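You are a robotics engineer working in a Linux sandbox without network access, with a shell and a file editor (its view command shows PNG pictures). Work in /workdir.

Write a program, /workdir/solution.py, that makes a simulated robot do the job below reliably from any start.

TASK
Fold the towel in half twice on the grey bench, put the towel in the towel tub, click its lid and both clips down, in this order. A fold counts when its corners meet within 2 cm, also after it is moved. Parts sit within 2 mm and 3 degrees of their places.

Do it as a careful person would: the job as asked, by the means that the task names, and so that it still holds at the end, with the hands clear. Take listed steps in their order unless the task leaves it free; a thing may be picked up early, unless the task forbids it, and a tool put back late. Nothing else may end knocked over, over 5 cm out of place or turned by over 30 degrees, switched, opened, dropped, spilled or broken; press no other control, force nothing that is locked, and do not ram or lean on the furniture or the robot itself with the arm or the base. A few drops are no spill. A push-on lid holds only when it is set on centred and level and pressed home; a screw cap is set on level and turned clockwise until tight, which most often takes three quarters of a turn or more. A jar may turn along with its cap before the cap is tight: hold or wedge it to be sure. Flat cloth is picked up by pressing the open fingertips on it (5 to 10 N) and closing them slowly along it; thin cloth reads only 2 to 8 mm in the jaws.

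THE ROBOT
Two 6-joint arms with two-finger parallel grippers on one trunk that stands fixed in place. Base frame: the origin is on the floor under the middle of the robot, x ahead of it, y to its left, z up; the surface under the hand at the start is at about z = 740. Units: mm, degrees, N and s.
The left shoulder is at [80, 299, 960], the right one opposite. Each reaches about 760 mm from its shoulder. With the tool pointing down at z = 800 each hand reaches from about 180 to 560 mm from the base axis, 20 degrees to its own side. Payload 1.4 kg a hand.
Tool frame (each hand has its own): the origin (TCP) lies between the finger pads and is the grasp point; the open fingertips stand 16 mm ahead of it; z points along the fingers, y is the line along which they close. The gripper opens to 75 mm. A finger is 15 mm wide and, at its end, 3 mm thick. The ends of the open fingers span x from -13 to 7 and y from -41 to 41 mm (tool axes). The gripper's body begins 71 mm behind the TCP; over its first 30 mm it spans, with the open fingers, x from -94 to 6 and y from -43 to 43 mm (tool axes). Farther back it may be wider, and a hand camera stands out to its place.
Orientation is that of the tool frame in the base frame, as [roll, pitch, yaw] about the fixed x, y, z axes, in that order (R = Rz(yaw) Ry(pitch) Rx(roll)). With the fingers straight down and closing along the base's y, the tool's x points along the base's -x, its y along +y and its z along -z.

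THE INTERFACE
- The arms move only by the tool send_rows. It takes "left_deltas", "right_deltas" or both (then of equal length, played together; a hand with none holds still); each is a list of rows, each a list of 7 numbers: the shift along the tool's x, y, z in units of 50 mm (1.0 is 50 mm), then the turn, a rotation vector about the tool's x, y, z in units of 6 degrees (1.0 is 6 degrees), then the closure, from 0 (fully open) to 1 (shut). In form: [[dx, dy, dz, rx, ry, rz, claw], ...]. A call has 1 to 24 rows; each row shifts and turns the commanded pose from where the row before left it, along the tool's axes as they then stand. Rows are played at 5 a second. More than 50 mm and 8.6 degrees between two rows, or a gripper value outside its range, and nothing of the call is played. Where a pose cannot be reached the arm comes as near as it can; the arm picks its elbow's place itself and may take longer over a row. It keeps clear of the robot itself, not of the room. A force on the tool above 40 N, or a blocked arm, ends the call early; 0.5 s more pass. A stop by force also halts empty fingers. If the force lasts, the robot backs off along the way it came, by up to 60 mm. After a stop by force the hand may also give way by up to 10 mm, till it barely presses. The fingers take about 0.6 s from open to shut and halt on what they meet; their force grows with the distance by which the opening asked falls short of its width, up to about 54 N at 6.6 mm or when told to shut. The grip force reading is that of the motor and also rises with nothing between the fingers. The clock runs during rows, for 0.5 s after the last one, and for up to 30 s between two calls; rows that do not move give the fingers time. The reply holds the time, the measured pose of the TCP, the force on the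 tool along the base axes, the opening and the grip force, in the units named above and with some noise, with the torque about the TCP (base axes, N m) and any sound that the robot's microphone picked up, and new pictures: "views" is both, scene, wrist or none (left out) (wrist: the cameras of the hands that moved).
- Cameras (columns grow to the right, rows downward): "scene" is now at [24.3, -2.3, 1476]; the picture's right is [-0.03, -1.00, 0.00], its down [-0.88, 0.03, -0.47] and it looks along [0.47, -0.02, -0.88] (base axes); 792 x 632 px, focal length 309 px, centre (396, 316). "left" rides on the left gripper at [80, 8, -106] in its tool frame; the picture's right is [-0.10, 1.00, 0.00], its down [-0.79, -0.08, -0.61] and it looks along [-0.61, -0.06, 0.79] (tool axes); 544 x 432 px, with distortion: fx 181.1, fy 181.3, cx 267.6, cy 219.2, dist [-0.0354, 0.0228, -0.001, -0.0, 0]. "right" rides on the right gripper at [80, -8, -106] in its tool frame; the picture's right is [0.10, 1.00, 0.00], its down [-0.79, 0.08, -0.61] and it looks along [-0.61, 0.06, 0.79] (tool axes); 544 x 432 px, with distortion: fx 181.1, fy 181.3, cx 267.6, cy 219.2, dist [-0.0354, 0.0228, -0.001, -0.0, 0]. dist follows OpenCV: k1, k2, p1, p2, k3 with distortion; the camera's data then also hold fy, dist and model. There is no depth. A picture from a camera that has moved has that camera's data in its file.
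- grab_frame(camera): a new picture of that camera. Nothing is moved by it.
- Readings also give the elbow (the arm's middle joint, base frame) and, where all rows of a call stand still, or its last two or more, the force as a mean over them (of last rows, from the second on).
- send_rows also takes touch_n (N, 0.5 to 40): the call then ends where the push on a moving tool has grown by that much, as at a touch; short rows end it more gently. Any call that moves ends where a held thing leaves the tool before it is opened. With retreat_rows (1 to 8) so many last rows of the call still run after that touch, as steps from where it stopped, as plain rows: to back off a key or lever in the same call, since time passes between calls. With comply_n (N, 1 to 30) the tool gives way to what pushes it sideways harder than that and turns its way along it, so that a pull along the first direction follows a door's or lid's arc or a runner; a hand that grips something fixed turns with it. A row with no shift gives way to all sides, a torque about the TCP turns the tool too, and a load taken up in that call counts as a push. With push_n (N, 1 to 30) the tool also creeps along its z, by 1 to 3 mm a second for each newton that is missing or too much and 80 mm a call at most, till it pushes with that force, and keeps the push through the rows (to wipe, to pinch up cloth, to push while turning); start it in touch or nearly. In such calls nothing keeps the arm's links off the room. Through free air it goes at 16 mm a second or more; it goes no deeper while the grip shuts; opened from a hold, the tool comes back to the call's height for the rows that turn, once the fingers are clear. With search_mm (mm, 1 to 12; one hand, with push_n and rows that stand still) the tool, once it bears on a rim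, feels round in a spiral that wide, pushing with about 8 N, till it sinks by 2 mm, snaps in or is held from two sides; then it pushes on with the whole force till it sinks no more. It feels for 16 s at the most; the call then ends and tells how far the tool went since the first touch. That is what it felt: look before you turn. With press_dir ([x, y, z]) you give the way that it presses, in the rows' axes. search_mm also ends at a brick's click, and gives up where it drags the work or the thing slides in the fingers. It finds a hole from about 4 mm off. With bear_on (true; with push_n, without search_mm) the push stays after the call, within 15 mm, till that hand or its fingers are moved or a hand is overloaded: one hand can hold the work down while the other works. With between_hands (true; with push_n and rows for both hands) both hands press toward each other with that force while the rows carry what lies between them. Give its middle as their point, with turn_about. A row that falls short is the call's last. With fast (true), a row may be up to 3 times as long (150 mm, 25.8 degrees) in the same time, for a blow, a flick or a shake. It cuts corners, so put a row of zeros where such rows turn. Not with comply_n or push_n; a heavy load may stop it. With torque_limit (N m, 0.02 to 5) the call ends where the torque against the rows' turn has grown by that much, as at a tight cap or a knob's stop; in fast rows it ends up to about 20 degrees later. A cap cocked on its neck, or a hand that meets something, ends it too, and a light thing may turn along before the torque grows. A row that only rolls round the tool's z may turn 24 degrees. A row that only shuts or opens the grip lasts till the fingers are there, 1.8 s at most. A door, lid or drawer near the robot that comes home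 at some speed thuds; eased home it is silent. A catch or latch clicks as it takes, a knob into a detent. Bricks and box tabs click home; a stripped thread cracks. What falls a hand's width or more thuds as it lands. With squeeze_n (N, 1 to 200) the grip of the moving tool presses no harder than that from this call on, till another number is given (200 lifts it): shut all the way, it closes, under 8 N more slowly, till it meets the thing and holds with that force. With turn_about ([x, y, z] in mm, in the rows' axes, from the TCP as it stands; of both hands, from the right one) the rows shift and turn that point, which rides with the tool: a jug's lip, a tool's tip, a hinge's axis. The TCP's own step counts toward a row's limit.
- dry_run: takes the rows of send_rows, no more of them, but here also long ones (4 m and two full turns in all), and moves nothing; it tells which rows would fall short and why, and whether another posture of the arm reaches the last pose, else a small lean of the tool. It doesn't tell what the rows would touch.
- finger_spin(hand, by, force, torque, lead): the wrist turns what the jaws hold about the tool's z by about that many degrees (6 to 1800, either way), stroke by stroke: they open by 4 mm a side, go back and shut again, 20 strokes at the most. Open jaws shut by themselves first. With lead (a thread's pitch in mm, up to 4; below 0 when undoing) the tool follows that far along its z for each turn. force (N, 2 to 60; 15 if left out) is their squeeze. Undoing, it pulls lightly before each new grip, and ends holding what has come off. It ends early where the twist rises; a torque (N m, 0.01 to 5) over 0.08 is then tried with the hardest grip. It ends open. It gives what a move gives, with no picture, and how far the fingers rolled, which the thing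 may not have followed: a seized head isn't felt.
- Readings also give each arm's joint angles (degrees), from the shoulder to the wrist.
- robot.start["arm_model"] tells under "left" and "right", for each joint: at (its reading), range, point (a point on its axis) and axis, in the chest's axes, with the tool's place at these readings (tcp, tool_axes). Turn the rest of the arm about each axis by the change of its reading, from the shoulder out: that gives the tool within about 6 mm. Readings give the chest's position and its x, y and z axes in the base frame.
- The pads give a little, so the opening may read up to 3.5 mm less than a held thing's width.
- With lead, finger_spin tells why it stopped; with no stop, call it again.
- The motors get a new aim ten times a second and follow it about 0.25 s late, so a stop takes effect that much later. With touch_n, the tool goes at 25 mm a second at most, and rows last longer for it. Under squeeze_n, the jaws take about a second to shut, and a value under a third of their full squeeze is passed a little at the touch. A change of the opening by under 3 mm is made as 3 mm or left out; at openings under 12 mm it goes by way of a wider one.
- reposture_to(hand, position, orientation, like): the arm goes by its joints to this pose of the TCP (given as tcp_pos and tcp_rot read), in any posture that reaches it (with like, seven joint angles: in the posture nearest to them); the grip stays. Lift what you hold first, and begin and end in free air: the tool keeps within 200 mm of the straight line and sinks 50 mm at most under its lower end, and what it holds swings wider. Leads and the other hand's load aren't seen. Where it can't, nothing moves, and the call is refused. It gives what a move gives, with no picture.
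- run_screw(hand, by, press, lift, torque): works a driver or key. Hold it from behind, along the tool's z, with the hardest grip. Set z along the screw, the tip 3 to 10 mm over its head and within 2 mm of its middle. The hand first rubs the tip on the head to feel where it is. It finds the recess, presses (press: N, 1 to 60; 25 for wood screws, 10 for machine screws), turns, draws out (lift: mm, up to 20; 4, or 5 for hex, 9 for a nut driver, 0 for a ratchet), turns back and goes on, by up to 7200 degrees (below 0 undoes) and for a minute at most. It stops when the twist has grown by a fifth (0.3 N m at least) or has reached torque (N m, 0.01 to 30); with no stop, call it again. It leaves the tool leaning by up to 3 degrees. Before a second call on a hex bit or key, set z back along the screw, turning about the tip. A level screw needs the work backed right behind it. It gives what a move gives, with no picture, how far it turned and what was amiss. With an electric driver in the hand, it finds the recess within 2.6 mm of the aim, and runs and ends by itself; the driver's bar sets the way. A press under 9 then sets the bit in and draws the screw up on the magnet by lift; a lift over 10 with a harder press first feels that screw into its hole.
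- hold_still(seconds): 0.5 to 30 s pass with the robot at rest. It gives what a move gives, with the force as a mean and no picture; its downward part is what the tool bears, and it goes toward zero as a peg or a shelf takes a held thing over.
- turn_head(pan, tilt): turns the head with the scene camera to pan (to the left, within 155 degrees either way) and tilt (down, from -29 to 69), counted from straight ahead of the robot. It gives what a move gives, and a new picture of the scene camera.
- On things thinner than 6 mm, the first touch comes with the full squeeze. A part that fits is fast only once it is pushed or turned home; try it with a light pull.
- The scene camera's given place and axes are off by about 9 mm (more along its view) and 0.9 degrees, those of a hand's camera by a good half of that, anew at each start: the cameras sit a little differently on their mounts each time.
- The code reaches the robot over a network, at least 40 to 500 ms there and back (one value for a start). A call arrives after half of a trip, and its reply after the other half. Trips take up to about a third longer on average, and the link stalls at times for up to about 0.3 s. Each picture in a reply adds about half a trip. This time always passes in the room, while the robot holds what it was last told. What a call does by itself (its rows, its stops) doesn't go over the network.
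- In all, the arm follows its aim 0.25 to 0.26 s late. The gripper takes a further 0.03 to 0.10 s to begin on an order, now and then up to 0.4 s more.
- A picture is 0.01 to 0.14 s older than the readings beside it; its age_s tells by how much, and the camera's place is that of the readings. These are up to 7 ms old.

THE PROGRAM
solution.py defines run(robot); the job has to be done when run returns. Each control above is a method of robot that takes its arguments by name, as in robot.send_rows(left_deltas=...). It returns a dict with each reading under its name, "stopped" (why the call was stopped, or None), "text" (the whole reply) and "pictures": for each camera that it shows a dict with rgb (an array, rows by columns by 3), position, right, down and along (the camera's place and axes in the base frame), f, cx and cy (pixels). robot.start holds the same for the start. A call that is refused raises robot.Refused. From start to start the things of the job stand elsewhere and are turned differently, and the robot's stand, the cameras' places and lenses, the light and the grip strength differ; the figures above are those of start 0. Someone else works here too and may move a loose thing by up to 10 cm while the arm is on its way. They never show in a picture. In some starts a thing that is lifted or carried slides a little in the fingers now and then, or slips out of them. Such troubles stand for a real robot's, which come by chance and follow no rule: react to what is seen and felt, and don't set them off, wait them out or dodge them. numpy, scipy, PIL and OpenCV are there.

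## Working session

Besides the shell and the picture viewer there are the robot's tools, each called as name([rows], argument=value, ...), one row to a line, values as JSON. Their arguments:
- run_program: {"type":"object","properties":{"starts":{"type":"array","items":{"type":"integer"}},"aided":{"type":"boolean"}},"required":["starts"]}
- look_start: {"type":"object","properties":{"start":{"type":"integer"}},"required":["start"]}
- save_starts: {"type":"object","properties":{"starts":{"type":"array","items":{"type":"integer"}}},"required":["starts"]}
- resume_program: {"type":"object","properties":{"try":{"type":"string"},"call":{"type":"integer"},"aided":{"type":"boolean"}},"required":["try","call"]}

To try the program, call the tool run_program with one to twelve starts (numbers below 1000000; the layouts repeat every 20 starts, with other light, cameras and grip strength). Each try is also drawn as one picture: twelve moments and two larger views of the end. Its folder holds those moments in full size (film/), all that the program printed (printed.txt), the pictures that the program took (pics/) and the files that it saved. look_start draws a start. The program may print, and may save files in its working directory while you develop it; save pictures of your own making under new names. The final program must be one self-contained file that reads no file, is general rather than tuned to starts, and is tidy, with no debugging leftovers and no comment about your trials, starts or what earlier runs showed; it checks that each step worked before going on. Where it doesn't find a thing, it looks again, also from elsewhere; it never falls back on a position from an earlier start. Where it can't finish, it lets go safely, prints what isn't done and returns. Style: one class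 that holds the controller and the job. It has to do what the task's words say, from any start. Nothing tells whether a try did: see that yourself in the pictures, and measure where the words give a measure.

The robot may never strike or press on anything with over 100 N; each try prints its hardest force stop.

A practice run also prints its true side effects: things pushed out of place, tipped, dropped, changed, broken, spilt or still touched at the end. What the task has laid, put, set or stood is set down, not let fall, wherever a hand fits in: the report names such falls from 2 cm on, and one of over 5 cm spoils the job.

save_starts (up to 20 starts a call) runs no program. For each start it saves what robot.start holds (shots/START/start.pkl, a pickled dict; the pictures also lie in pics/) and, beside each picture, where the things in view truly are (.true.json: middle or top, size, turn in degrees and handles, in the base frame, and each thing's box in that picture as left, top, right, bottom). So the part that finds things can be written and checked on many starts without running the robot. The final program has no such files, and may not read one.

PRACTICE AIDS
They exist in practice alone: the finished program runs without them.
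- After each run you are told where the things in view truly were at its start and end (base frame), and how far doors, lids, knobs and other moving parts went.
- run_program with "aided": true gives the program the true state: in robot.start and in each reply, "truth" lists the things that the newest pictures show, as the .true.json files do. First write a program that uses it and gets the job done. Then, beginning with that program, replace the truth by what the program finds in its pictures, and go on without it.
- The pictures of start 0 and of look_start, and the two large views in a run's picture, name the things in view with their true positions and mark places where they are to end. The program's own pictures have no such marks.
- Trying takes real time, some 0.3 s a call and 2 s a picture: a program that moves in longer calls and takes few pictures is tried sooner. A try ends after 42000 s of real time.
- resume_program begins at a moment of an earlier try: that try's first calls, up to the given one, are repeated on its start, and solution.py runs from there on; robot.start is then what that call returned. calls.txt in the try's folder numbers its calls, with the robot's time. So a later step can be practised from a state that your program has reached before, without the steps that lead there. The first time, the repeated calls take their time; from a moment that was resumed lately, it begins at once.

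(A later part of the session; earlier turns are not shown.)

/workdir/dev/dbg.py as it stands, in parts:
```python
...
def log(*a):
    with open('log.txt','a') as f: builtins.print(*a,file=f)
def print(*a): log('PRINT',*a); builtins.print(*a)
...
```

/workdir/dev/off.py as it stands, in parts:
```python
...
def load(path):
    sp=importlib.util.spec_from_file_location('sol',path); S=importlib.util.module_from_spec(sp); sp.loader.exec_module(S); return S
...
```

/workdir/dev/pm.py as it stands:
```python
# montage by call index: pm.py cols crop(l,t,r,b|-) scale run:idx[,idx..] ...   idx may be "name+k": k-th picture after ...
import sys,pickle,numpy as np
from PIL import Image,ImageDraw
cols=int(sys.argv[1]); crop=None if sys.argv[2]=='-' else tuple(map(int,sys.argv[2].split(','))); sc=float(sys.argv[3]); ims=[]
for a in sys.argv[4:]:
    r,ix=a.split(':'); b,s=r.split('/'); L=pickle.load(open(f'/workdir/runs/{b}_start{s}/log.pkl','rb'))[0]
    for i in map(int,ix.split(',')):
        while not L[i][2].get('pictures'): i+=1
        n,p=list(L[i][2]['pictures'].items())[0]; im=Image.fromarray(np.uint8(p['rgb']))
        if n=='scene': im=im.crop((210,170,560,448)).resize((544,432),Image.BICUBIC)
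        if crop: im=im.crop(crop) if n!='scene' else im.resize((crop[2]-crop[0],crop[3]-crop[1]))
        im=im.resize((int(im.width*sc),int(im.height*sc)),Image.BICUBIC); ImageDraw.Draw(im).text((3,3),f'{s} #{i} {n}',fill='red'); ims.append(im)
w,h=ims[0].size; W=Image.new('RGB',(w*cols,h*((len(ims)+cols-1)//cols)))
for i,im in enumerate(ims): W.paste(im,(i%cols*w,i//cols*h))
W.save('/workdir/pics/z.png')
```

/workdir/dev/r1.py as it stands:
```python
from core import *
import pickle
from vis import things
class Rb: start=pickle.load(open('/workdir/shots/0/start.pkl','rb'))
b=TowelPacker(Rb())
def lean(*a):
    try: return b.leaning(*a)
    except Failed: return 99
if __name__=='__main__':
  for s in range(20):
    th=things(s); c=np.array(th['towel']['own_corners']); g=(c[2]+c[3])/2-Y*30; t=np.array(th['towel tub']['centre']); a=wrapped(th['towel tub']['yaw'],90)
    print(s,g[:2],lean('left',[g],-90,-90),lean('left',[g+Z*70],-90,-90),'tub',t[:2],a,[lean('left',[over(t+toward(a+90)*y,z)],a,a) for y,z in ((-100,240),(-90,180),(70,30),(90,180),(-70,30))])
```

View /workdir/pics/z.png

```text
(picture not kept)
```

```bash
cd /workdir/dev && cat > rel.py <<'E'
# corners 1,2,3 relative to corner 0 at key moments
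import sys,re,glob,pickle,numpy as np
from scipy.spatial.distance import pdist
b=sys.argv[1]
for d in sorted(glob.glob(f'/workdir/runs/{b}_start*'),key=lambda d:int(d.split('start')[1])):
    s=d.split('start')[1]
    if sys.argv[2:] and s not in sys.argv[2:]: continue
    L=pickle.load(open(d+'/log.pkl','rb'))[0]; txt=open(d+'/log.txt').read()
    def C(i): return np.array(next(x for _,_,r in L[i::-1] for x in r.get('truth') or [] if x['name']=='towel')['own_corners']).astype(int)
    def I(n): return [int(m) for m in re.findall(r'#(\d+) t\d+ r\d+ %s '%n,txt)]
    out=[s]
    for n,ix in(('F1',I('first_fold')[-1:]),('bench',I('see_packet')[-1:]),('end',[len(L)-1])):
        for i in ix:
            c=C(i); out.append('%s %2d '%(n,pdist(c[:2]).max() if n=='F1' else pdist(c).max())+' '.join('(%d %d %d)'%tuple(v) for v in ((c[1]-c[0],c[2]-c[3]) if n=='F1' else c[[1,3,2]]-c[0])))
    print(' | '.join(o.ljust(w) for o,w in zip(out,(2,28,42,40))))
E
python3 rel.py 020; python3 rel.py 019
```

```text
41 | F1  7 (6 2 -4) (5 4 -1)      | bench 15 (5 2 -4) (0 1 3) (4 6 11)         | end 13 (5 1 -4) (-2 8 1) (3 12 4)       
42 | F1  6 (4 2 -5) (4 4 -1)      | bench 18 (3 2 -4) (-5 3 4) (-2 7 13)       | end 14 (2 1 -6) (-5 10 0) (-2 12 2)     
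43 | F1  8 (6 5 -4) (5 4 -1)      | bench 14 (4 5 -4) (-4 2 2) (-1 6 10)       | end 11 (2 3 -6) (-5 8 0) (-3 10 2)      
47 | F1  7 (7 2 -3) (7 3 0)       | bench 21 (8 2 -4) (-4 3 6) (1 10 15)       | end 19 (8 -2 3) (-9 5 -3) (-7 4 -4)     
49 | F1 13 (12 7 -1) (10 5 0)     | bench 33 (12 5 -1) (-21 0 -1) (-14 4 6)    | end 30 (10 1 -3) (-20 1 -2) (-15 5 2)   
50 | F1  7 (4 4 -5) (5 5 -1)      | bench 15 (3 3 -5) (3 -1 2) (7 5 10)        | end 11 (3 0 -5) (4 4 1) (8 7 2)         
51 | F1  8 (4 5 -5) (6 4 -1)      | bench  9 (4 5 -4) (-1 2 1) (2 7 5)         | end 13 (5 -5 2) (-5 3 -1) (-2 4 -3)     
52 | F1 46 (28 37 -1) (4 1 -1)    | bench 47 (28 38 2) (3 1 3) (5 7 6)         | end 41 (24 34 2) (-2 7 1) (-1 13 3)     
55 | F1  8 (5 4 -5) (5 4 -1)      | bench 14 (4 5 -4) (1 -1 1) (4 6 10)        | end 22 (6 -3 4) (4 9 -11) (5 9 -15)     
57 | F1  6 (4 2 -4) (6 3 -1)      | bench 31 (9 -1 -16) (5 7 4) (6 21 6)       | end 21 (20 6 6) (16 11 1) (16 15 0)     
58 | F1  8 (2 7 -4) (6 6 -1)      | bench 15 (3 6 -2) (2 -5 5) (2 3 13)        | end 19 (3 -3 -4) (-4 10 1) (-3 14 3)    
59 | F1  7 (4 3 -5) (8 5 -1)      | bench 17 (3 4 -5) (-3 0 2) (4 7 12)        | end 10 (4 2 -5) (-4 2 1) (3 6 3)        
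20 | F1  7 (6 1 -5) (5 4 -1)      | bench 14 (5 3 -4) (-1 -1 3) (3 4 10)       | end 10 (4 2 -5) (-3 2 1) (-2 7 2)       
21 | F1  7 (7 2 -1) (4 4 -1)      | bench 32 (7 0 -1) (5 -10 10) (2 1 31)      | end 23 (4 2 -1) (-1 2 3) (-8 16 13)     
23 | F1  7 (6 4 -3) (3 2 -1)      | bench 15 (6 4 -4) (2 -1 3) (3 4 11)        | end  7 (4 2 -3) (0 2 1) (1 5 3)         
24 | F1  7 (4 4 -5) (6 3 0)       | bench 14 (4 4 -3) (0 -2 6) (5 4 11)        | end  8 (3 3 -4) (-2 1 3) (3 5 4)        
26 | F1  5 (3 1 -4) (4 5 -1)      | bench 17 (2 2 -5) (1 1 3) (4 5 12)         | end 10 (4 0 3) (-1 8 -1) (1 7 -3)       
30 | F1  7 (4 3 -5) (6 4 -1)      | bench 18 (3 4 -2) (8 -14 -4) (13 -10 3)    | end 14 (3 1 -5) (9 -9 0) (13 -6 1)      
31 | F1  8 (6 2 -6) (3 0 -1)      | bench 18 (5 3 -6) (2 0 3) (3 8 12)         | end 12 (7 0 5) (-1 8 -1) (-1 5 -3)      
32 | F1 16 (4 16 -3) (68 8 0)     | bench 73 (5 15 -3) (31 8 0) (64 36 4)      | end 77 (-2 15 -3) (12 10 0) (60 49 4)   
35 | F1  7 (2 6 -4) (3 4 -1)      | bench 16 (2 5 -1) (6 -3 7) (5 3 15)        | end 10 (0 -6 3) (1 3 -3) (-3 0 -4)      
37 | F1  9 (5 6 -5) (7 3 0)       | bench 25 (6 2 -4) (7 -23 -4) (16 -7 9)     | end 17 (7 -2 -5) (11 -13 -1) (16 4 2)   
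38 | F1  9 (3 6 -6) (8 5 0)       | bench 16 (4 6 -5) (0 -8 2) (4 0 7)         | end  8 (1 4 -4) (-3 0 2) (-1 6 3)       
39 | F1  5 (3 1 -4) (7 5 -1)      | bench 27 (6 -5 -9) (5 -2 3) (3 16 9)       | end 26 (5 -5 -4) (5 4 1) (3 19 6)       
```

```bash
cd /workdir/dev && cat > f5.py <<'E'
import sys,re,glob,pickle,numpy as np
A={'left':[],'right':[]}
for b in sys.argv[1:]:
  for d in sorted(glob.glob(f'/workdir/runs/{b}_start*'),key=lambda d:int(d.split('start')[1])):
    s=d.split('start')[1]; txt=open(d+'/log.txt').read()
    ff=[int(m) for m in re.findall(r'#(\d+) t\d+ r\d+ first_fold ',txt)]
    if len(ff)<3: continue
    L=pickle.load(open(d+'/log.pkl','rb'))[0]
    def C(i): return np.array(next(x for _,_,r in L[i::-1] for x in r.get('truth') or [] if x['name']=='towel')['own_corners']).astype(int)
    pi=[int(m) for m in re.findall(r'#(\d+) t\d+ r\d+ pinch ',txt) if int(m)<ff[0]]
    o=[b+'/'+s,len(pi)]
    for h in A:
        o.append(re.findall(r'see_pinch \(%s (\(.*?\))'%h,txt)[-1].ljust(15))
        A[h].append('%s/%s:%d'%(b,s,max(i for i in range(ff[0]) if L[i][0]=='grab_frame' and L[i][1]['camera']==h)))
    c=C(pi[-1]); o.append('len %d %d'%(np.linalg.norm(c[2]-c[3]),np.linalg.norm(c[1]-c[0])))
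    for i in(ff[0],ff[-1]): c=C(i); o.append(('%d,%d %d,%d'%(*(c[2]-c[3])[:2],*(c[1]-c[0])[:2])).ljust(13))
    print(*o)
for h in A: open('/tmp/'+h,'w').write(' '.join(A[h]))
E
python3 f5.py 018 019 020; python3 pm.py 8 210,130,330,230 1.7 $(cat /tmp/right)
```

```text
Traceback (most recent call last):
  File "/workdir/dev/f5.py", line 13, in <module>
    o.append(re.findall(r'see_pinch \(%s (\(.*?\))'%h,txt)[-1].ljust(15))
             ~~~~~~~~~~~~~~~~~~~~~~~~~~~~~~~~~~~~~~~~~~~~~^^^^
IndexError: list index out of range
cat: /tmp/right: No such file or directory
Traceback (most recent call last):
  File "/workdir/dev/pm.py", line 13, in <module>
    w,h=ims[0].size; W=Image.new('RGB',(w*cols,h*((len(ims)+cols-1)//cols)))
        ~~~^^^
IndexError: list index out of range
```

View /workdir/pics/z.png

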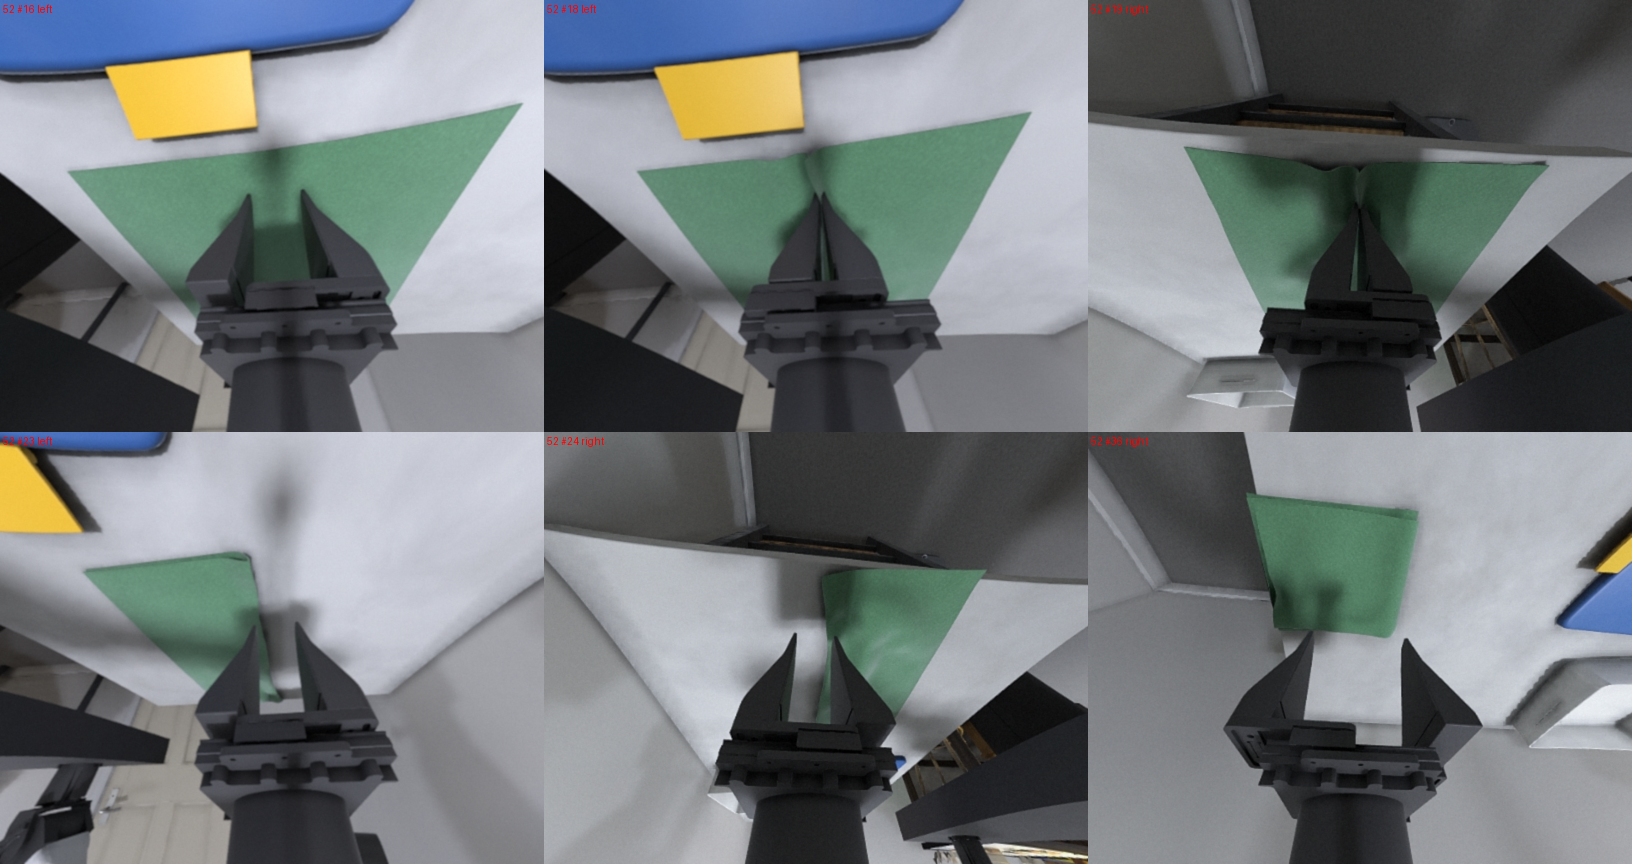

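```bash
cd /workdir/dev && grep -m3 'see_halves\|see_pinch\|halves' ../runs/019_start20/log.txt ../runs/018_start22/log.txt | cut -c1-150; sed -i "s/o.append(re.findall(r'see_pinch \\\\(%s (\\\\(.\*?\\\\))'%h,txt)\[-1\].ljust(15))/o.append((['-']+re.findall(r'(?:see_pinch|halves) \\\\(%s (\\\\(.*?\\\\))'%h,txt))[-1].ljust(15))/" f5.py; python3 f5.py 018 019 020 && python3 pm.py 8 210,130,330,230 1.7 $(cat /tmp/right)
```

```text
../runs/019_start20/log.txt:    halves (left (147 146) 40)
../runs/019_start20/log.txt:    halves (right (148 148) 39)
../runs/019_start20/log.txt:    halves (left (132 131) 2.1)
../runs/018_start22/log.txt:    halves (left (147 145) 39)
../runs/018_start22/log.txt:    halves (right (148 147) 40)
../runs/018_start22/log.txt:    halves (left (130 129) 1.9)
018/22 1 (130 129)       (133 129)       len 262 262 20,0 10,0     6,3 3,2      
018/23 1 (126 125)       (134 130)       len 260 261 0,6 7,6       5,3 4,4      
018/25 1 (130 128)       (133 131)       len 261 263 13,0 11,3     5,2 6,2      
018/27 1 (132 127)       (133 131)       len 260 262 10,2 11,1     7,3 3,1      
018/28 1 (128 129)       (133 131)       len 260 263 13,2 9,2      5,2 5,3      
018/29 1 (131 129)       (134 129)       len 261 261 14,5 4,4      8,7 5,6      
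018/30 1 (128 129)       (133 131)       len 259 262 5,2 8,3       6,2 9,1      
018/33 1 (128 129)       (133 131)       len 260 263 10,2 6,1      4,2 3,1      
018/34 1 (131 127)       (132 131)       len 260 262 6,3 5,1       6,4 3,2      
018/36 1 (129 129)       (134 131)       len 260 262 11,2 5,1      5,3 3,2      
018/39 1 (129 130)       (133 133)       len 262 265 4,2 11,3      5,4 5,5      
019/20 1 (132 131)       (132 132)       len 265 262 8,5 7,2       5,4 6,1      
019/21 1 (131 130)       (134 132)       len 263 264 10,5 8,2      4,4 7,2      
019/23 1 (127 128)       (133 130)       len 260 262 20,0 10,2     3,2 6,4      
019/24 1 (129 127)       (134 131)       len 258 262 17,3 7,2      6,3 4,4      
019/26 1 (131 127)       (132 130)       len 260 262 9,5 6,0       4,5 3,1      
019/30 2 (129 128)       (132 129)       len 260 264 9,2 4,1       6,4 4,3      
019/31 1 (128 128)       (133 130)       len 259 261 13,2 7,2      3,0 6,2      
019/32 1 (129 123)       (134 132)       len 255 265 131,48 12,4   68,8 4,16    
019/35 1 (129 124)       (136 134)       len 259 267 9,5 7,4       3,4 2,6      
019/37 1 (132 125)       (133 131)       len 261 262 4,4 6,5       7,3 5,6      
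019/38 1 (128 128)       (132 131)       len 260 261 17,4 6,6      8,5 3,6      
019/39 1 (129 130)       (132 131)       len 261 261 11,4 8,1      7,5 3,1      
020/41 1 (130 127 7.2)   (132 130 6.4)   len 260 261 3,4 6,3       5,4 6,2      
020/42 1 (130 128 8.1)   (134 131 5.0)   len 259 262 9,5 8,2       4,4 4,2      
020/43 1 (129 126 11.1)  (134 130 5.9)   len 261 261 9,6 7,6       5,4 6,5      
020/47 1 (131 128 6.7)   (134 131 4.6)   len 260 263 8,5 5,1       7,3 7,2      
020/49 2 (130 126 14.2)  (135 130 4.4)   len 260 257 14,2 27,10    10,5 12,7    
020/50 1 (128 129 8.0)   (131 133 5.4)   len 259 263 12,5 7,4      5,5 4,4      
020/51 1 (127 128 9.4)   (134 129 7.4)   len 259 261 5,5 6,4       6,4 4,5      
020/52 1 (130 131 4.3)   (132 123 9.5)   len 262 254 10,3 34,35    4,1 28,37    
020/55 1 (129 125 10.9)  (134 131 6.8)   len 260 262 8,4 6,3       5,4 5,4      
020/57 1 (129 127 1.6)   (132 133 4.8)   len 260 262 4,3 6,0       6,3 4,2      
020/58 1 (130 126 10.7)  (134 134 6.0)   len 257 268 14,2 7,5      6,6 2,7      
020/59 1 (130 127 7.3)   (133 131 5.9)   len 259 262 10,5 6,3      8,5 4,3      
```

View /workdir/pics/z.png

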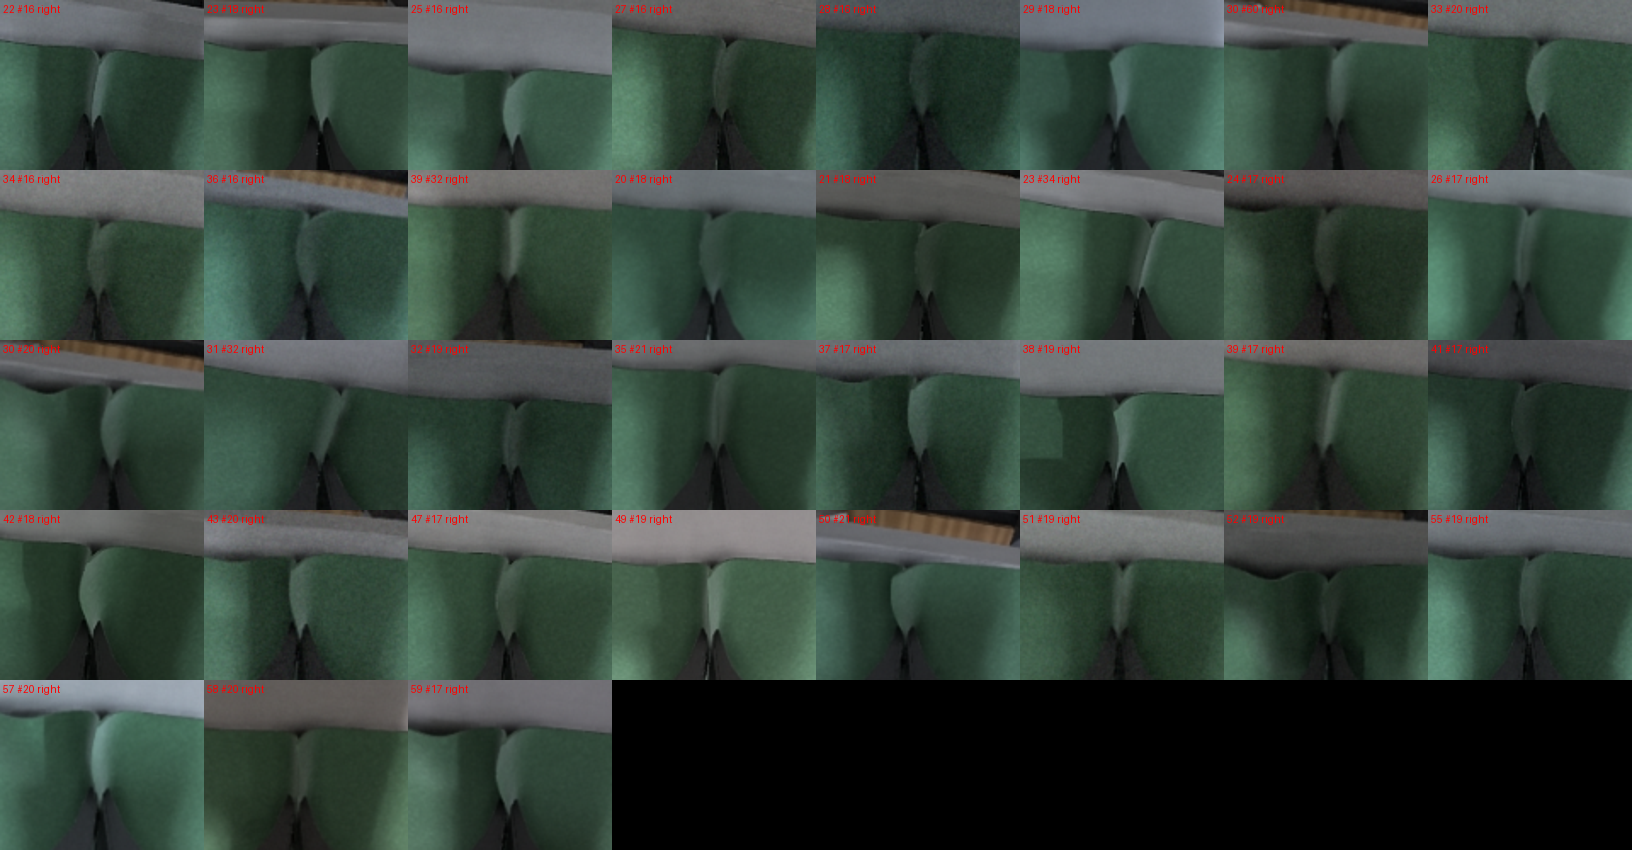

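```bash
cd /workdir/dev && python3 - <<'E'
import re,glob
for h in('left','right'):
  o=[]
  for b in('018','019','020'):
    for d in sorted(glob.glob(f'/workdir/runs/{b}_start*')):
        v=[[float(x) for x in m.split()] for m in re.findall(r'(?:see_pinch|halves) \(%s \((.*?)\)'%h,open(d+'/log.txt').read())]
        if len(v)>1: o.append('%s:%d+%d'%(d[-2:],v[-2][0]-v[-1][0],v[-2][1]-v[-1][1]))
  print(h,*o)
E
grep -n 'pinch_hem\|second_fold\|see_packet\| press\| pinch' ../runs/020_start57/log.txt | tail -11 | cut -c1-150; grep 'lay_packet' ../runs/020_start55/log.txt | cut -c1-190
```

```text
left 22:17+16 23:14+18 25:16+19 27:15+21 28:20+15 29:14+19 30:17+18 33:19+16 34:14+22 35:15+9 36:19+17 39:17+16 20:15+15 21:17+15 23:18+18 24:19+17 26:17+17 30:17+19 31:18+19 32:19+20 35:16+20 37:16+20 38:16+18 39:19+14 41:17+18 42:19+18 43:18+18 47:16+19 49:15+17 50:18+18 51:16+19 52:15+17 55:16+20 57:16+18 58:14+22 59:17+19
right 22:15+18 23:14+20 25:18+16 27:16+16 28:16+16 29:15+18 30:16+17 33:16+15 34:16+16 35:20+17 36:15+16 39:17+15 20:16+16 21:14+16 23:18+17 24:15+16 26:16+18 30:16+21 31:16+19 32:14+16 35:14+16 37:17+16 38:19+17 39:15+17 41:18+16 42:15+16 43:14+19 47:15+17 49:15+18 50:17+14 51:14+20 52:17+24 55:17+17 57:18+14 58:16+13 59:18+16
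39:#27 t62 r410 pinch_hem  r(406 -62 54) e3 o51.0 | 
40:#29 t65 r430 press  r(399 -65 3.9) e3 o51.0 | d 6 5 357 358 x360 c0(345 -404 745) c3(331 -47 742) top 754
41:#30 t74 r513 pinch  r(399 -70 4.0) e7 o4.3 | d 11 10 348 347 x353 c0(340 -380 745) c3(350 -32 756) top 767
42:    pinch_hem (((399 -70 740) 42) 4.3)
43:#32 t79 r570 second_fold  r(399 -253 105) e2 o4.2 | d 11 4 186 190 x193 c0(340 -380 745) c3(342 -233 860) top 863
44:#34 t83 r606 second_fold  r(400 -332 13.1) e3 o4.1 | d 11 4 62 69 x69 c0(340 -380 745) c3(344 -322 769) top 782
45:#35 t86 r648 second_fold  r(398 -400 67) e3 o36.1 | d 11 14 9 27 x22 c0(339 -389 746) c3(346 -382 746) top 765
46:#36 t89 r655 see_packet  r(420 -282 113) e4 o75.0 | 
47:    see_packet ((327 485) (3.3 194))(158 190)
50:#40 t97 r724 see_packet  r(428 -309 111) e2 o75.0 | 
51:    see_packet ((325 484) (-31 160))(159 191)
#58 t142 r1221 lay_packet  r(514 -109 244) e3 o4.7 | d 8 7 36 40 x40 c0(502 -165 996) c3(472 -146 987) top 998
#62 t150 r1383 lay_packet  r(412 -106 20.0) e11 o4.7 | d 12 3 14 20 x17 c0(388 -160 769) c3(378 -150 766) top 775
#64 t153 r1413 lay_packet  r(389 -110 95) e5 o30.3 | d 7 4 15 23 x19 c0(388 -168 761) c3(379 -163 749) top 774
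```

```bash
cd /workdir/dev && python3 pm.py 4 110,20,430,290 1.25 020/57:28,31,37,41 020/55:59,63,65,67
```

```text
(no output)
```

View /workdir/pics/z.png

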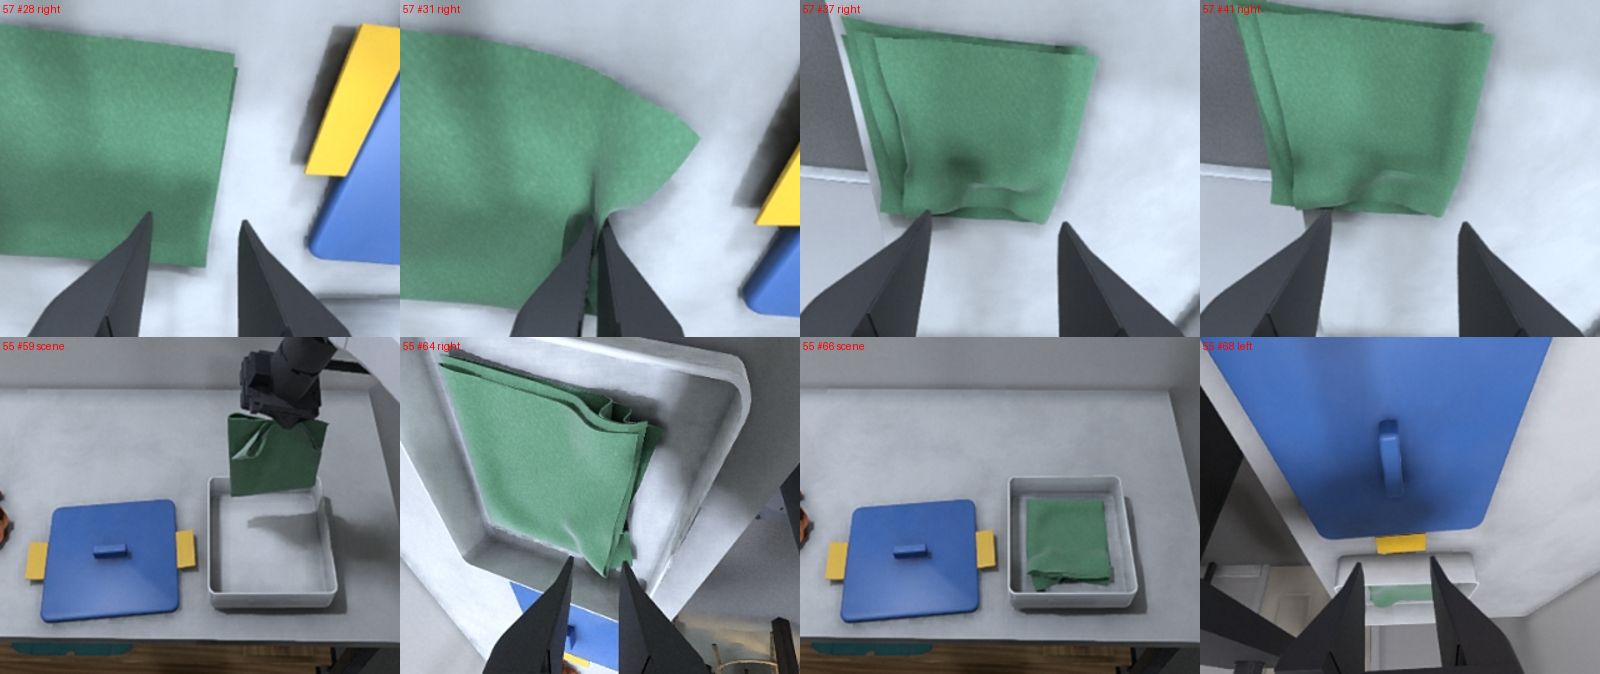

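```bash
cd /workdir/dev && ls -tr *.py | tr '\n' ' '; echo; for f in $(ls -tr e?.py a*.py b?.py d?.py r1.py v[234].py); do echo "$f: $(wc -l <$f) $(grep -m2 -h '#' $f | sed 's/.*#//' | tr '\n' ';' | cut -c1-150)"; done; ls ../runs | sed 's/_start.*//' | uniq -c | tr '\n' ' '; ls /workdir /workdir/*.md 2>/dev/null
```

```text
kin.py e1.py mont.py e2.py a1.py vis.py a2.py base1.py arm0.py e3.py base0.py e4.py a3.py a5.py a7.py a6.py a8.py a4.py a9.py ids.py e5.py e6.py r1.py e7.py a11.py a10.py lid.py e8.py exp.py e9.py fake.py b1.py off.py b2.py b3.py b4.py core_old.py ed.py smoke.py b5.py core_013.py job_013.py v2.py smoke2.py c.py pm.py d1.py v3.py d2.py d3.py v4.py core_017.py job_017.py v1.py core_018.py job_018.py sm.py cl.py fb.py mv.py core_019.py job_019.py f2.py f3.py f1.py core.py dbg.py f4.py mock.py job.py core_020.py job_020.py rel.py f5.py 
e1.py: 37 
e2.py: 28  tilt at pick, tilt at end, opening, inset from far edge;
a1.py: 24  commanded pose = low pose + unknown vertical creep;
a2.py: 23 
arm0.py: 1 
e3.py: 62 
e4.py: 25 
a3.py: 22 
a5.py: 24 
a7.py: 16 
a6.py: 26 
a8.py: 31 
a4.py: 87 
a9.py: 18 
e5.py: 56 
e6.py: 7 
r1.py: 12 
e7.py: 76  op1, inset, rate, op2, force2, again, hands2, grip depth;
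a11.py: 13 
a10.py: 13 
e8.py: 58 
e9.py: 95 
b1.py: 11 
b2.py: 17 
b3.py: 37 
b4.py: 12 
ed.py: 8 
b5.py: 16 
v2.py: 7 
d1.py: 16 (\d+) t\d+ r\d+ pinch  l.* o[0-9]\.\d \|',l);
v3.py: 40 
d2.py: 15 
d3.py: 23 (\d+) t\d+ r\d+ trials  l.* r\(',txt)]; T=[l.split() for l in txt.split('\n') if l.startswith('TRIAL')];
v4.py: 41 
      1 002       1 003       3 004       8 005       4 006       6 008       1 009      12 010       8 011      12 012       8 013      10 015      12 016       4 017      12 018      12 019      12 020 /workdir:
__pycache__
dev
pics
runs
shots
solution.py
start0
tab.py
```

```bash
cd /workdir/dev && head -12 e7.py | cut -c1-220; echo ...; head -8 e8.py | cut -c1-200; echo ...; head -8 e9.py | cut -c1-200; echo ...; cat v4.py | cut -c1-200
```

```text
O=np.zeros(3)
def survey(b):
    V=[b.view(h,b.robot.start['pictures'][h]) for h in HANDS]
    b.park(*HANDS); v=b.view('scene'); b.suppose('lid',b.sight_lid(v)); b.trace_towel(v); b.refine(v,('lid',),(4,2,2))
    for w in V: b.refine(w,('lid','towel'),(40,25,15,8,4,2))
    return v
def pinch(b,g,R,op,force=7,rate=8,again=0):
    hs=list(g)
    b.move(15,**{h:[dict(p=g[h]+Z*10,R=R[h],opening=op),dict(p=g[h]+Z*4),dict(p=g[h]),dict(force=-Z*force)] for h in hs})
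    for k in range(3):
        o={h:b.reply[h+'_opening'] for h in hs}; n=max(1,int(np.ceil(max(o.values())/rate)))
        ok=b.move(**{h:[dict(p=g[h],R=R[h],force=-Z*force,opening=o[h])]*(k>0)+[dict(p=g[h]+Z*.6*(i%2),opening=x) for i,x in enumerate(np.linspace(o[h],0,n+1))][1:] for h in hs}); b.tw('pinch')
...
O=np.zeros(3)
def st(b,tag):
    T=b.robot.truth; t,l,a,c=[T[k] for k in('towel tub','blue tub lid','left tub clip','right tub clip')]
    print('ST',b.n(),tag,'tub',t['centre'][:2],t['yaw'],t['tilt'],'lid-tub',(np.array(a['pivot'])+c['pivot'])/2-[*t['centre'][:2],799],wrapped(l['yaw']-t['yaw'],180),l['tilt'],'clips',a['now'],c['now'
def main(b):
    sid=which(b)
    miss,wig,N,op,roll={0:((0,0,0),0,15,58,30),1:((4,0,0),6,15,58,30),3:((0,-4,0),6,20,58,30),5:((0,0,0),6,10,58,30),7:((0,0,0),0,15,48,38),9:((-5,5,0),8,15,70,25),12:((0,0,3),6,10,48,38),15:((0,0,0),
    V=[b.view(h,b.robot.start['pictures'][h]) for h in HANDS]
...
O=np.zeros(3)
def survey(b):
    V=[b.view(h,b.robot.start['pictures'][h]) for h in HANDS]
    b.park(*HANDS); v=b.view('scene'); b.find_lid(v); b.find_tub(v); b.trace_towel(v)
    for w in V: b.refine(w,('lid','towel'),(40,25,15,8,4,2))
    return v
def pinch(b,g,R,op,force=7,rate=8):
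    hs=list(g)
...
def trials(s):
    rng=np.random.default_rng(which(s)+100); s.survey()
    corners=corners_of(s.see_towel(s.tracing[0]),0)
    C={'right':corners[:2],'left':corners[[3,2]]}
    def frame(): 
        m={h:over(C[h].mean(0),1) for h in HANDS}; return m,heading(m['left']-m['right'])-90
    def look(first=False):
        m,yaw=frame()
        s.travel(**{h:{**s.waypoint(h,m[h]+toward(yaw-90*SIDE[h])*42+Z*50,yaw-90*SIDE[h]),'opening':40} for h in HANDS})
        V={h:s.view(h) for h in HANDS}
        if first: [s.refine(v,('towel',),(25,15,8,4,2),.15) for v in V.values()]
        for h in HANDS: C[h]=see(V[h],yaw)
        return {h:np.linalg.norm(C[h][0]-C[h][1]) for h in HANDS}
    def see(v,yaw):
        c=corners_of(s.outlines(v,'green',2)[0] if 0 else s.see_towel(v),yaw); return c[:2] if v['name']=='right' else c[[3,2]]
    def dd():
        c=np.array(s.robot.truth['towel']['own_corners']); return {'left':np.linalg.norm(c[3]-c[2]),'right':np.linalg.norm(c[0]-c[1])}
    for n in range(8):
        if time.time()-s.t0>1700: break
        w=look(n==0)
        for k in range(2):
            d=dd(); h=min(HANDS,key=d.get); log('W',short(w),short(d))
            if d[h]>289: break
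            m,yaw=frame(); out=toward(yaw)*(1 if (m['left']+m['right'])[0]/2<420 else -1)
            p=m[h]+out*115+toward(yaw-90*SIDE[h])*(110 if n==0 else 100); R=s.attitude(h,[p+out*50+Z*50,p+Z*70],yaw)
            s.travel(**{h:dict(p=p+Z*70,R=R,opening=75)})
            s.move(12,**{h:[dict(p=p+Z*10),dict(p=p),dict(force=-Z*3),dict(force=out*2.5-Z*3),dict(p=p+out*32),dict(force=NO_FORCE),dict(p=p+out*32+Z*30)]})
            for x in HANDS: C[x]=C[x]+out*20
            w=look()
        m,yaw=frame(); d0=dd(); op,st,roll,lead=[(40,8,0,0),(26,4.4,0,0),(36,7.2,2.5,0),(36,7.2,-2.5,0),(36,3.6,0,0),(26,8.7,0,0),(36,7.2,0,1),(20,5,0,0)][n]
        P={h:m[h]+toward(yaw-90*SIDE[h])*39 for h in HANDS}
        s.move(15,**{h:[dict(p=p+Z*12,R=turned(toward(yaw+90)*roll)@s.attitude(h,[p],yaw-90*SIDE[h]),opening=op),dict(p=p+Z*5),dict(p=p),dict(force=-Z*8)] for h,p in P.items()})
        def rr(): return {h:(see(s.view(h),yaw)-s.pose(h)[0])@turned(Z*yaw) for h in HANDS}
        H=[rr()]; O=np.linspace(op,0,round(op/st)+1); i0=len(s.robot.log)
        for k in range(1,len(O)+lead):
            s.move(**{h:dict(p=p+Z*0.6*(k%2),opening=O[min(len(O)-1,k-lead*(h=='right'))]) for h,p in P.items()})
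            if st>7 or k%2==0 or k==len(O)-1: H.append(rr())
        for h in HANDS:
            log('TRIAL',n,i0,h[0],(op,st,roll,lead),'%.0f>%.0f'%(d0[h],dd()[h]),s.opening(h),*['%.0f/%.0f'%tuple(np.linalg.norm(q[h][:,:2],axis=1)) for q in H])
        s.release(*HANDS,opening=55,lift=50)
def variant(b): Exp.run=trials
```

```bash
cd /workdir/dev && cat f3.py; cat off.py; python3 f3.py 020 2>&1 | cut -c1-160
```

```text
import sys,re,glob,os; sys.path.insert(0,'/workdir/dev')
from off import *
os.system('cat /workdir/dev/core.py /workdir/dev/job.py > /tmp/m.py'); S=load('/tmp/m.py'); globals().update({k:v for k,v in vars(S).items() if not k.startswith('__')})
for b in sys.argv[1:]:
  for d in sorted(glob.glob(f'/workdir/runs/{b}_start*'),key=lambda d:int(d.split('start')[1])):
    R=Run(S,d.split('/')[-1]); B=R.b; txt=open(d+'/log.txt').read(); s=d.split('start')[1]
    F=lambda n:[int(m) for m in re.findall(r'#(\d+) t\d+ r\d+ %s +r\('%n,txt)]
    if len(F('second_fold'))<3: continue
    h,pr,pi=F('pinch_hem')[-1],F('press')[-1],F('pinch')[-1]
    B.__dict__.update(pickle.loads(R.snaps[pr])); R.at(pr); tip,A=B.pose('right'); aim=B.aim['right']; o=B.opening('right')
    left=aim['R'][:,1]; ahead=np.cross(left,Z); yaw=heading(ahead)
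    inner=tip-A[:,1]*o/2; depth=46+(aim['p']-left*27.5-inner)@left
    c0=corners_of(B.see_towel(R.view(h+1)),yaw); c1=corners_of(B.see_towel(R.view(pi+1)),yaw); R.at(pi); t2=B.pose('right')[0]
    print(b,s,'depth %.1f'%depth,'roll %.1f'%np.degrees(A[2,1]),'tilt %.0f'%np.degrees(np.arccos(-A[2,2])),'drift %.1f'%((t2-tip)@left),'moved',(R.corners(pi)-R.corners(pr))[0,1],'true dc3',(R.corners(pi)-R.corners(pr))[3],'seen dc3',(c1-c0)[3,:2],'dc0',(c1-c0)[0,:2],'c3-tip',(c1[3]-t2)[:2])
import pickle,numpy as np,sys,importlib.util
np.set_printoptions(precision=1,suppress=True,linewidth=200)
def load(path):
    sp=importlib.util.spec_from_file_location('sol',path); S=importlib.util.module_from_spec(sp); sp.loader.exec_module(S); return S
class Run:
    def __init__(s,S,d):
        s.L,s.snaps=pickle.load(open(f'/workdir/runs/{d}/log.pkl','rb')); s.start=s.L[0][2]; s.Refused=Exception; s.b=S.TowelPacker(s)
    def at(s,i):
        s.b.reply=next(r for n,_,r in s.L[i::-1] if n!='grab_frame')
    def view(s,i,name=None):
        s.at(i); P=s.L[i][2]['pictures']; name=name or list(P)[0]; return s.b.view(name,P[name])
    def truth(s,i,name):
        return next(x for _,_,r in s.L[i::-1] for x in r.get('truth') or [] if x['name']==name)
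    def corners(s,i): return np.array(s.truth(i,'towel')['own_corners'])
020 41 depth 42.3 roll 0.2 tilt 3 drift -6.7 moved 10.0 true dc3 [9. 9. 0.] seen dc3 [8.2 9.5] dc0 [ 2.1 23.2] c3-tip [-61.6  29.1]
020 42 depth 40.8 roll 0.5 tilt 1 drift -7.4 moved 10.0 true dc3 [9. 8. 2.] seen dc3 [ 8.6 10.3] dc0 [ 2.3 31. ] c3-tip [-61.4  30.2]
020 43 depth 46.0 roll -0.2 tilt 0 drift -3.5 moved 9.0 true dc3 [9. 7. 4.] seen dc3 [ 9.8 10.8] dc0 [ 1.2 40.8] c3-tip [-61.7  28.6]
020 47 depth 44.2 roll -0.5 tilt 1 drift -6.1 moved 8.0 true dc3 [9. 8. 1.] seen dc3 [8.9 9.9] dc0 [ 1.7 37.2] c3-tip [-62.2  31.2]
020 49 depth 42.6 roll 0.3 tilt 10 drift -10.1 moved 12.0 true dc3 [ 6. 10.  0.] seen dc3 [-0.5  6.6] dc0 [ 6.2 34. ] c3-tip [-76.6  24.1]
020 50 depth 42.5 roll 0.3 tilt 0 drift -3.3 moved 8.0 true dc3 [ 8. 11.  1.] seen dc3 [ 6.2 13.1] dc0 [-2.3 36.8] c3-tip [-65.   24.9]
020 51 depth 43.1 roll 0.0 tilt 0 drift -5.8 moved 10.0 true dc3 [9. 9. 0.] seen dc3 [7.9 9.2] dc0 [ 2.9 27.7] c3-tip [-61.2  28.3]
020 52 depth 43.6 roll -0.1 tilt 0 drift -5.6 moved 10.0 true dc3 [ 9.  8. -1.] seen dc3 [5.9 5.6] dc0 [-0.3 38.6] c3-tip [-66.4  26. ]
020 55 depth 47.1 roll -0.5 tilt 1 drift -2.8 moved 7.0 true dc3 [10.  7.  1.] seen dc3 [7.2 8.4] dc0 [ 0.5 39.9] c3-tip [-62.6  28.8]
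020 57 depth 45.9 roll -0.4 tilt 0 drift -5.1 moved 24.0 true dc3 [19. 15. 14.] seen dc3 [20.9 20.9] dc0 [-3.9 35.4] c3-tip [-51.7  41.5]
020 58 depth 40.6 roll 0.9 tilt 27 drift -7.9 moved 12.0 true dc3 [10. 10.  0.] seen dc3 [3.2 8.1] dc0 [ 3.1 12.2] c3-tip [-59.1  31. ]
020 59 depth 45.3 roll -0.4 tilt 1 drift -4.1 moved 8.0 true dc3 [9. 8. 0.] seen dc3 [ 7.3 10. ] dc0 [-0.9 42.4] c3-tip [-66.   27.8]
```

```bash
cd /workdir/dev && python3 pm.py 6 110,20,430,290 0.85 $(for d in ../runs/020_start* ../runs/019_start*; do n=$(grep -o '^#[0-9]* t[0-9]* r[0-9]* lay_packet  ' $d/log.txt | tail -1 | cut -d' ' -f1 | tr -d '#'); [ -n "$n" ] && echo $(basename $d | sed 's/_start/\//'):$n; done)
```

```text
(no output)
```

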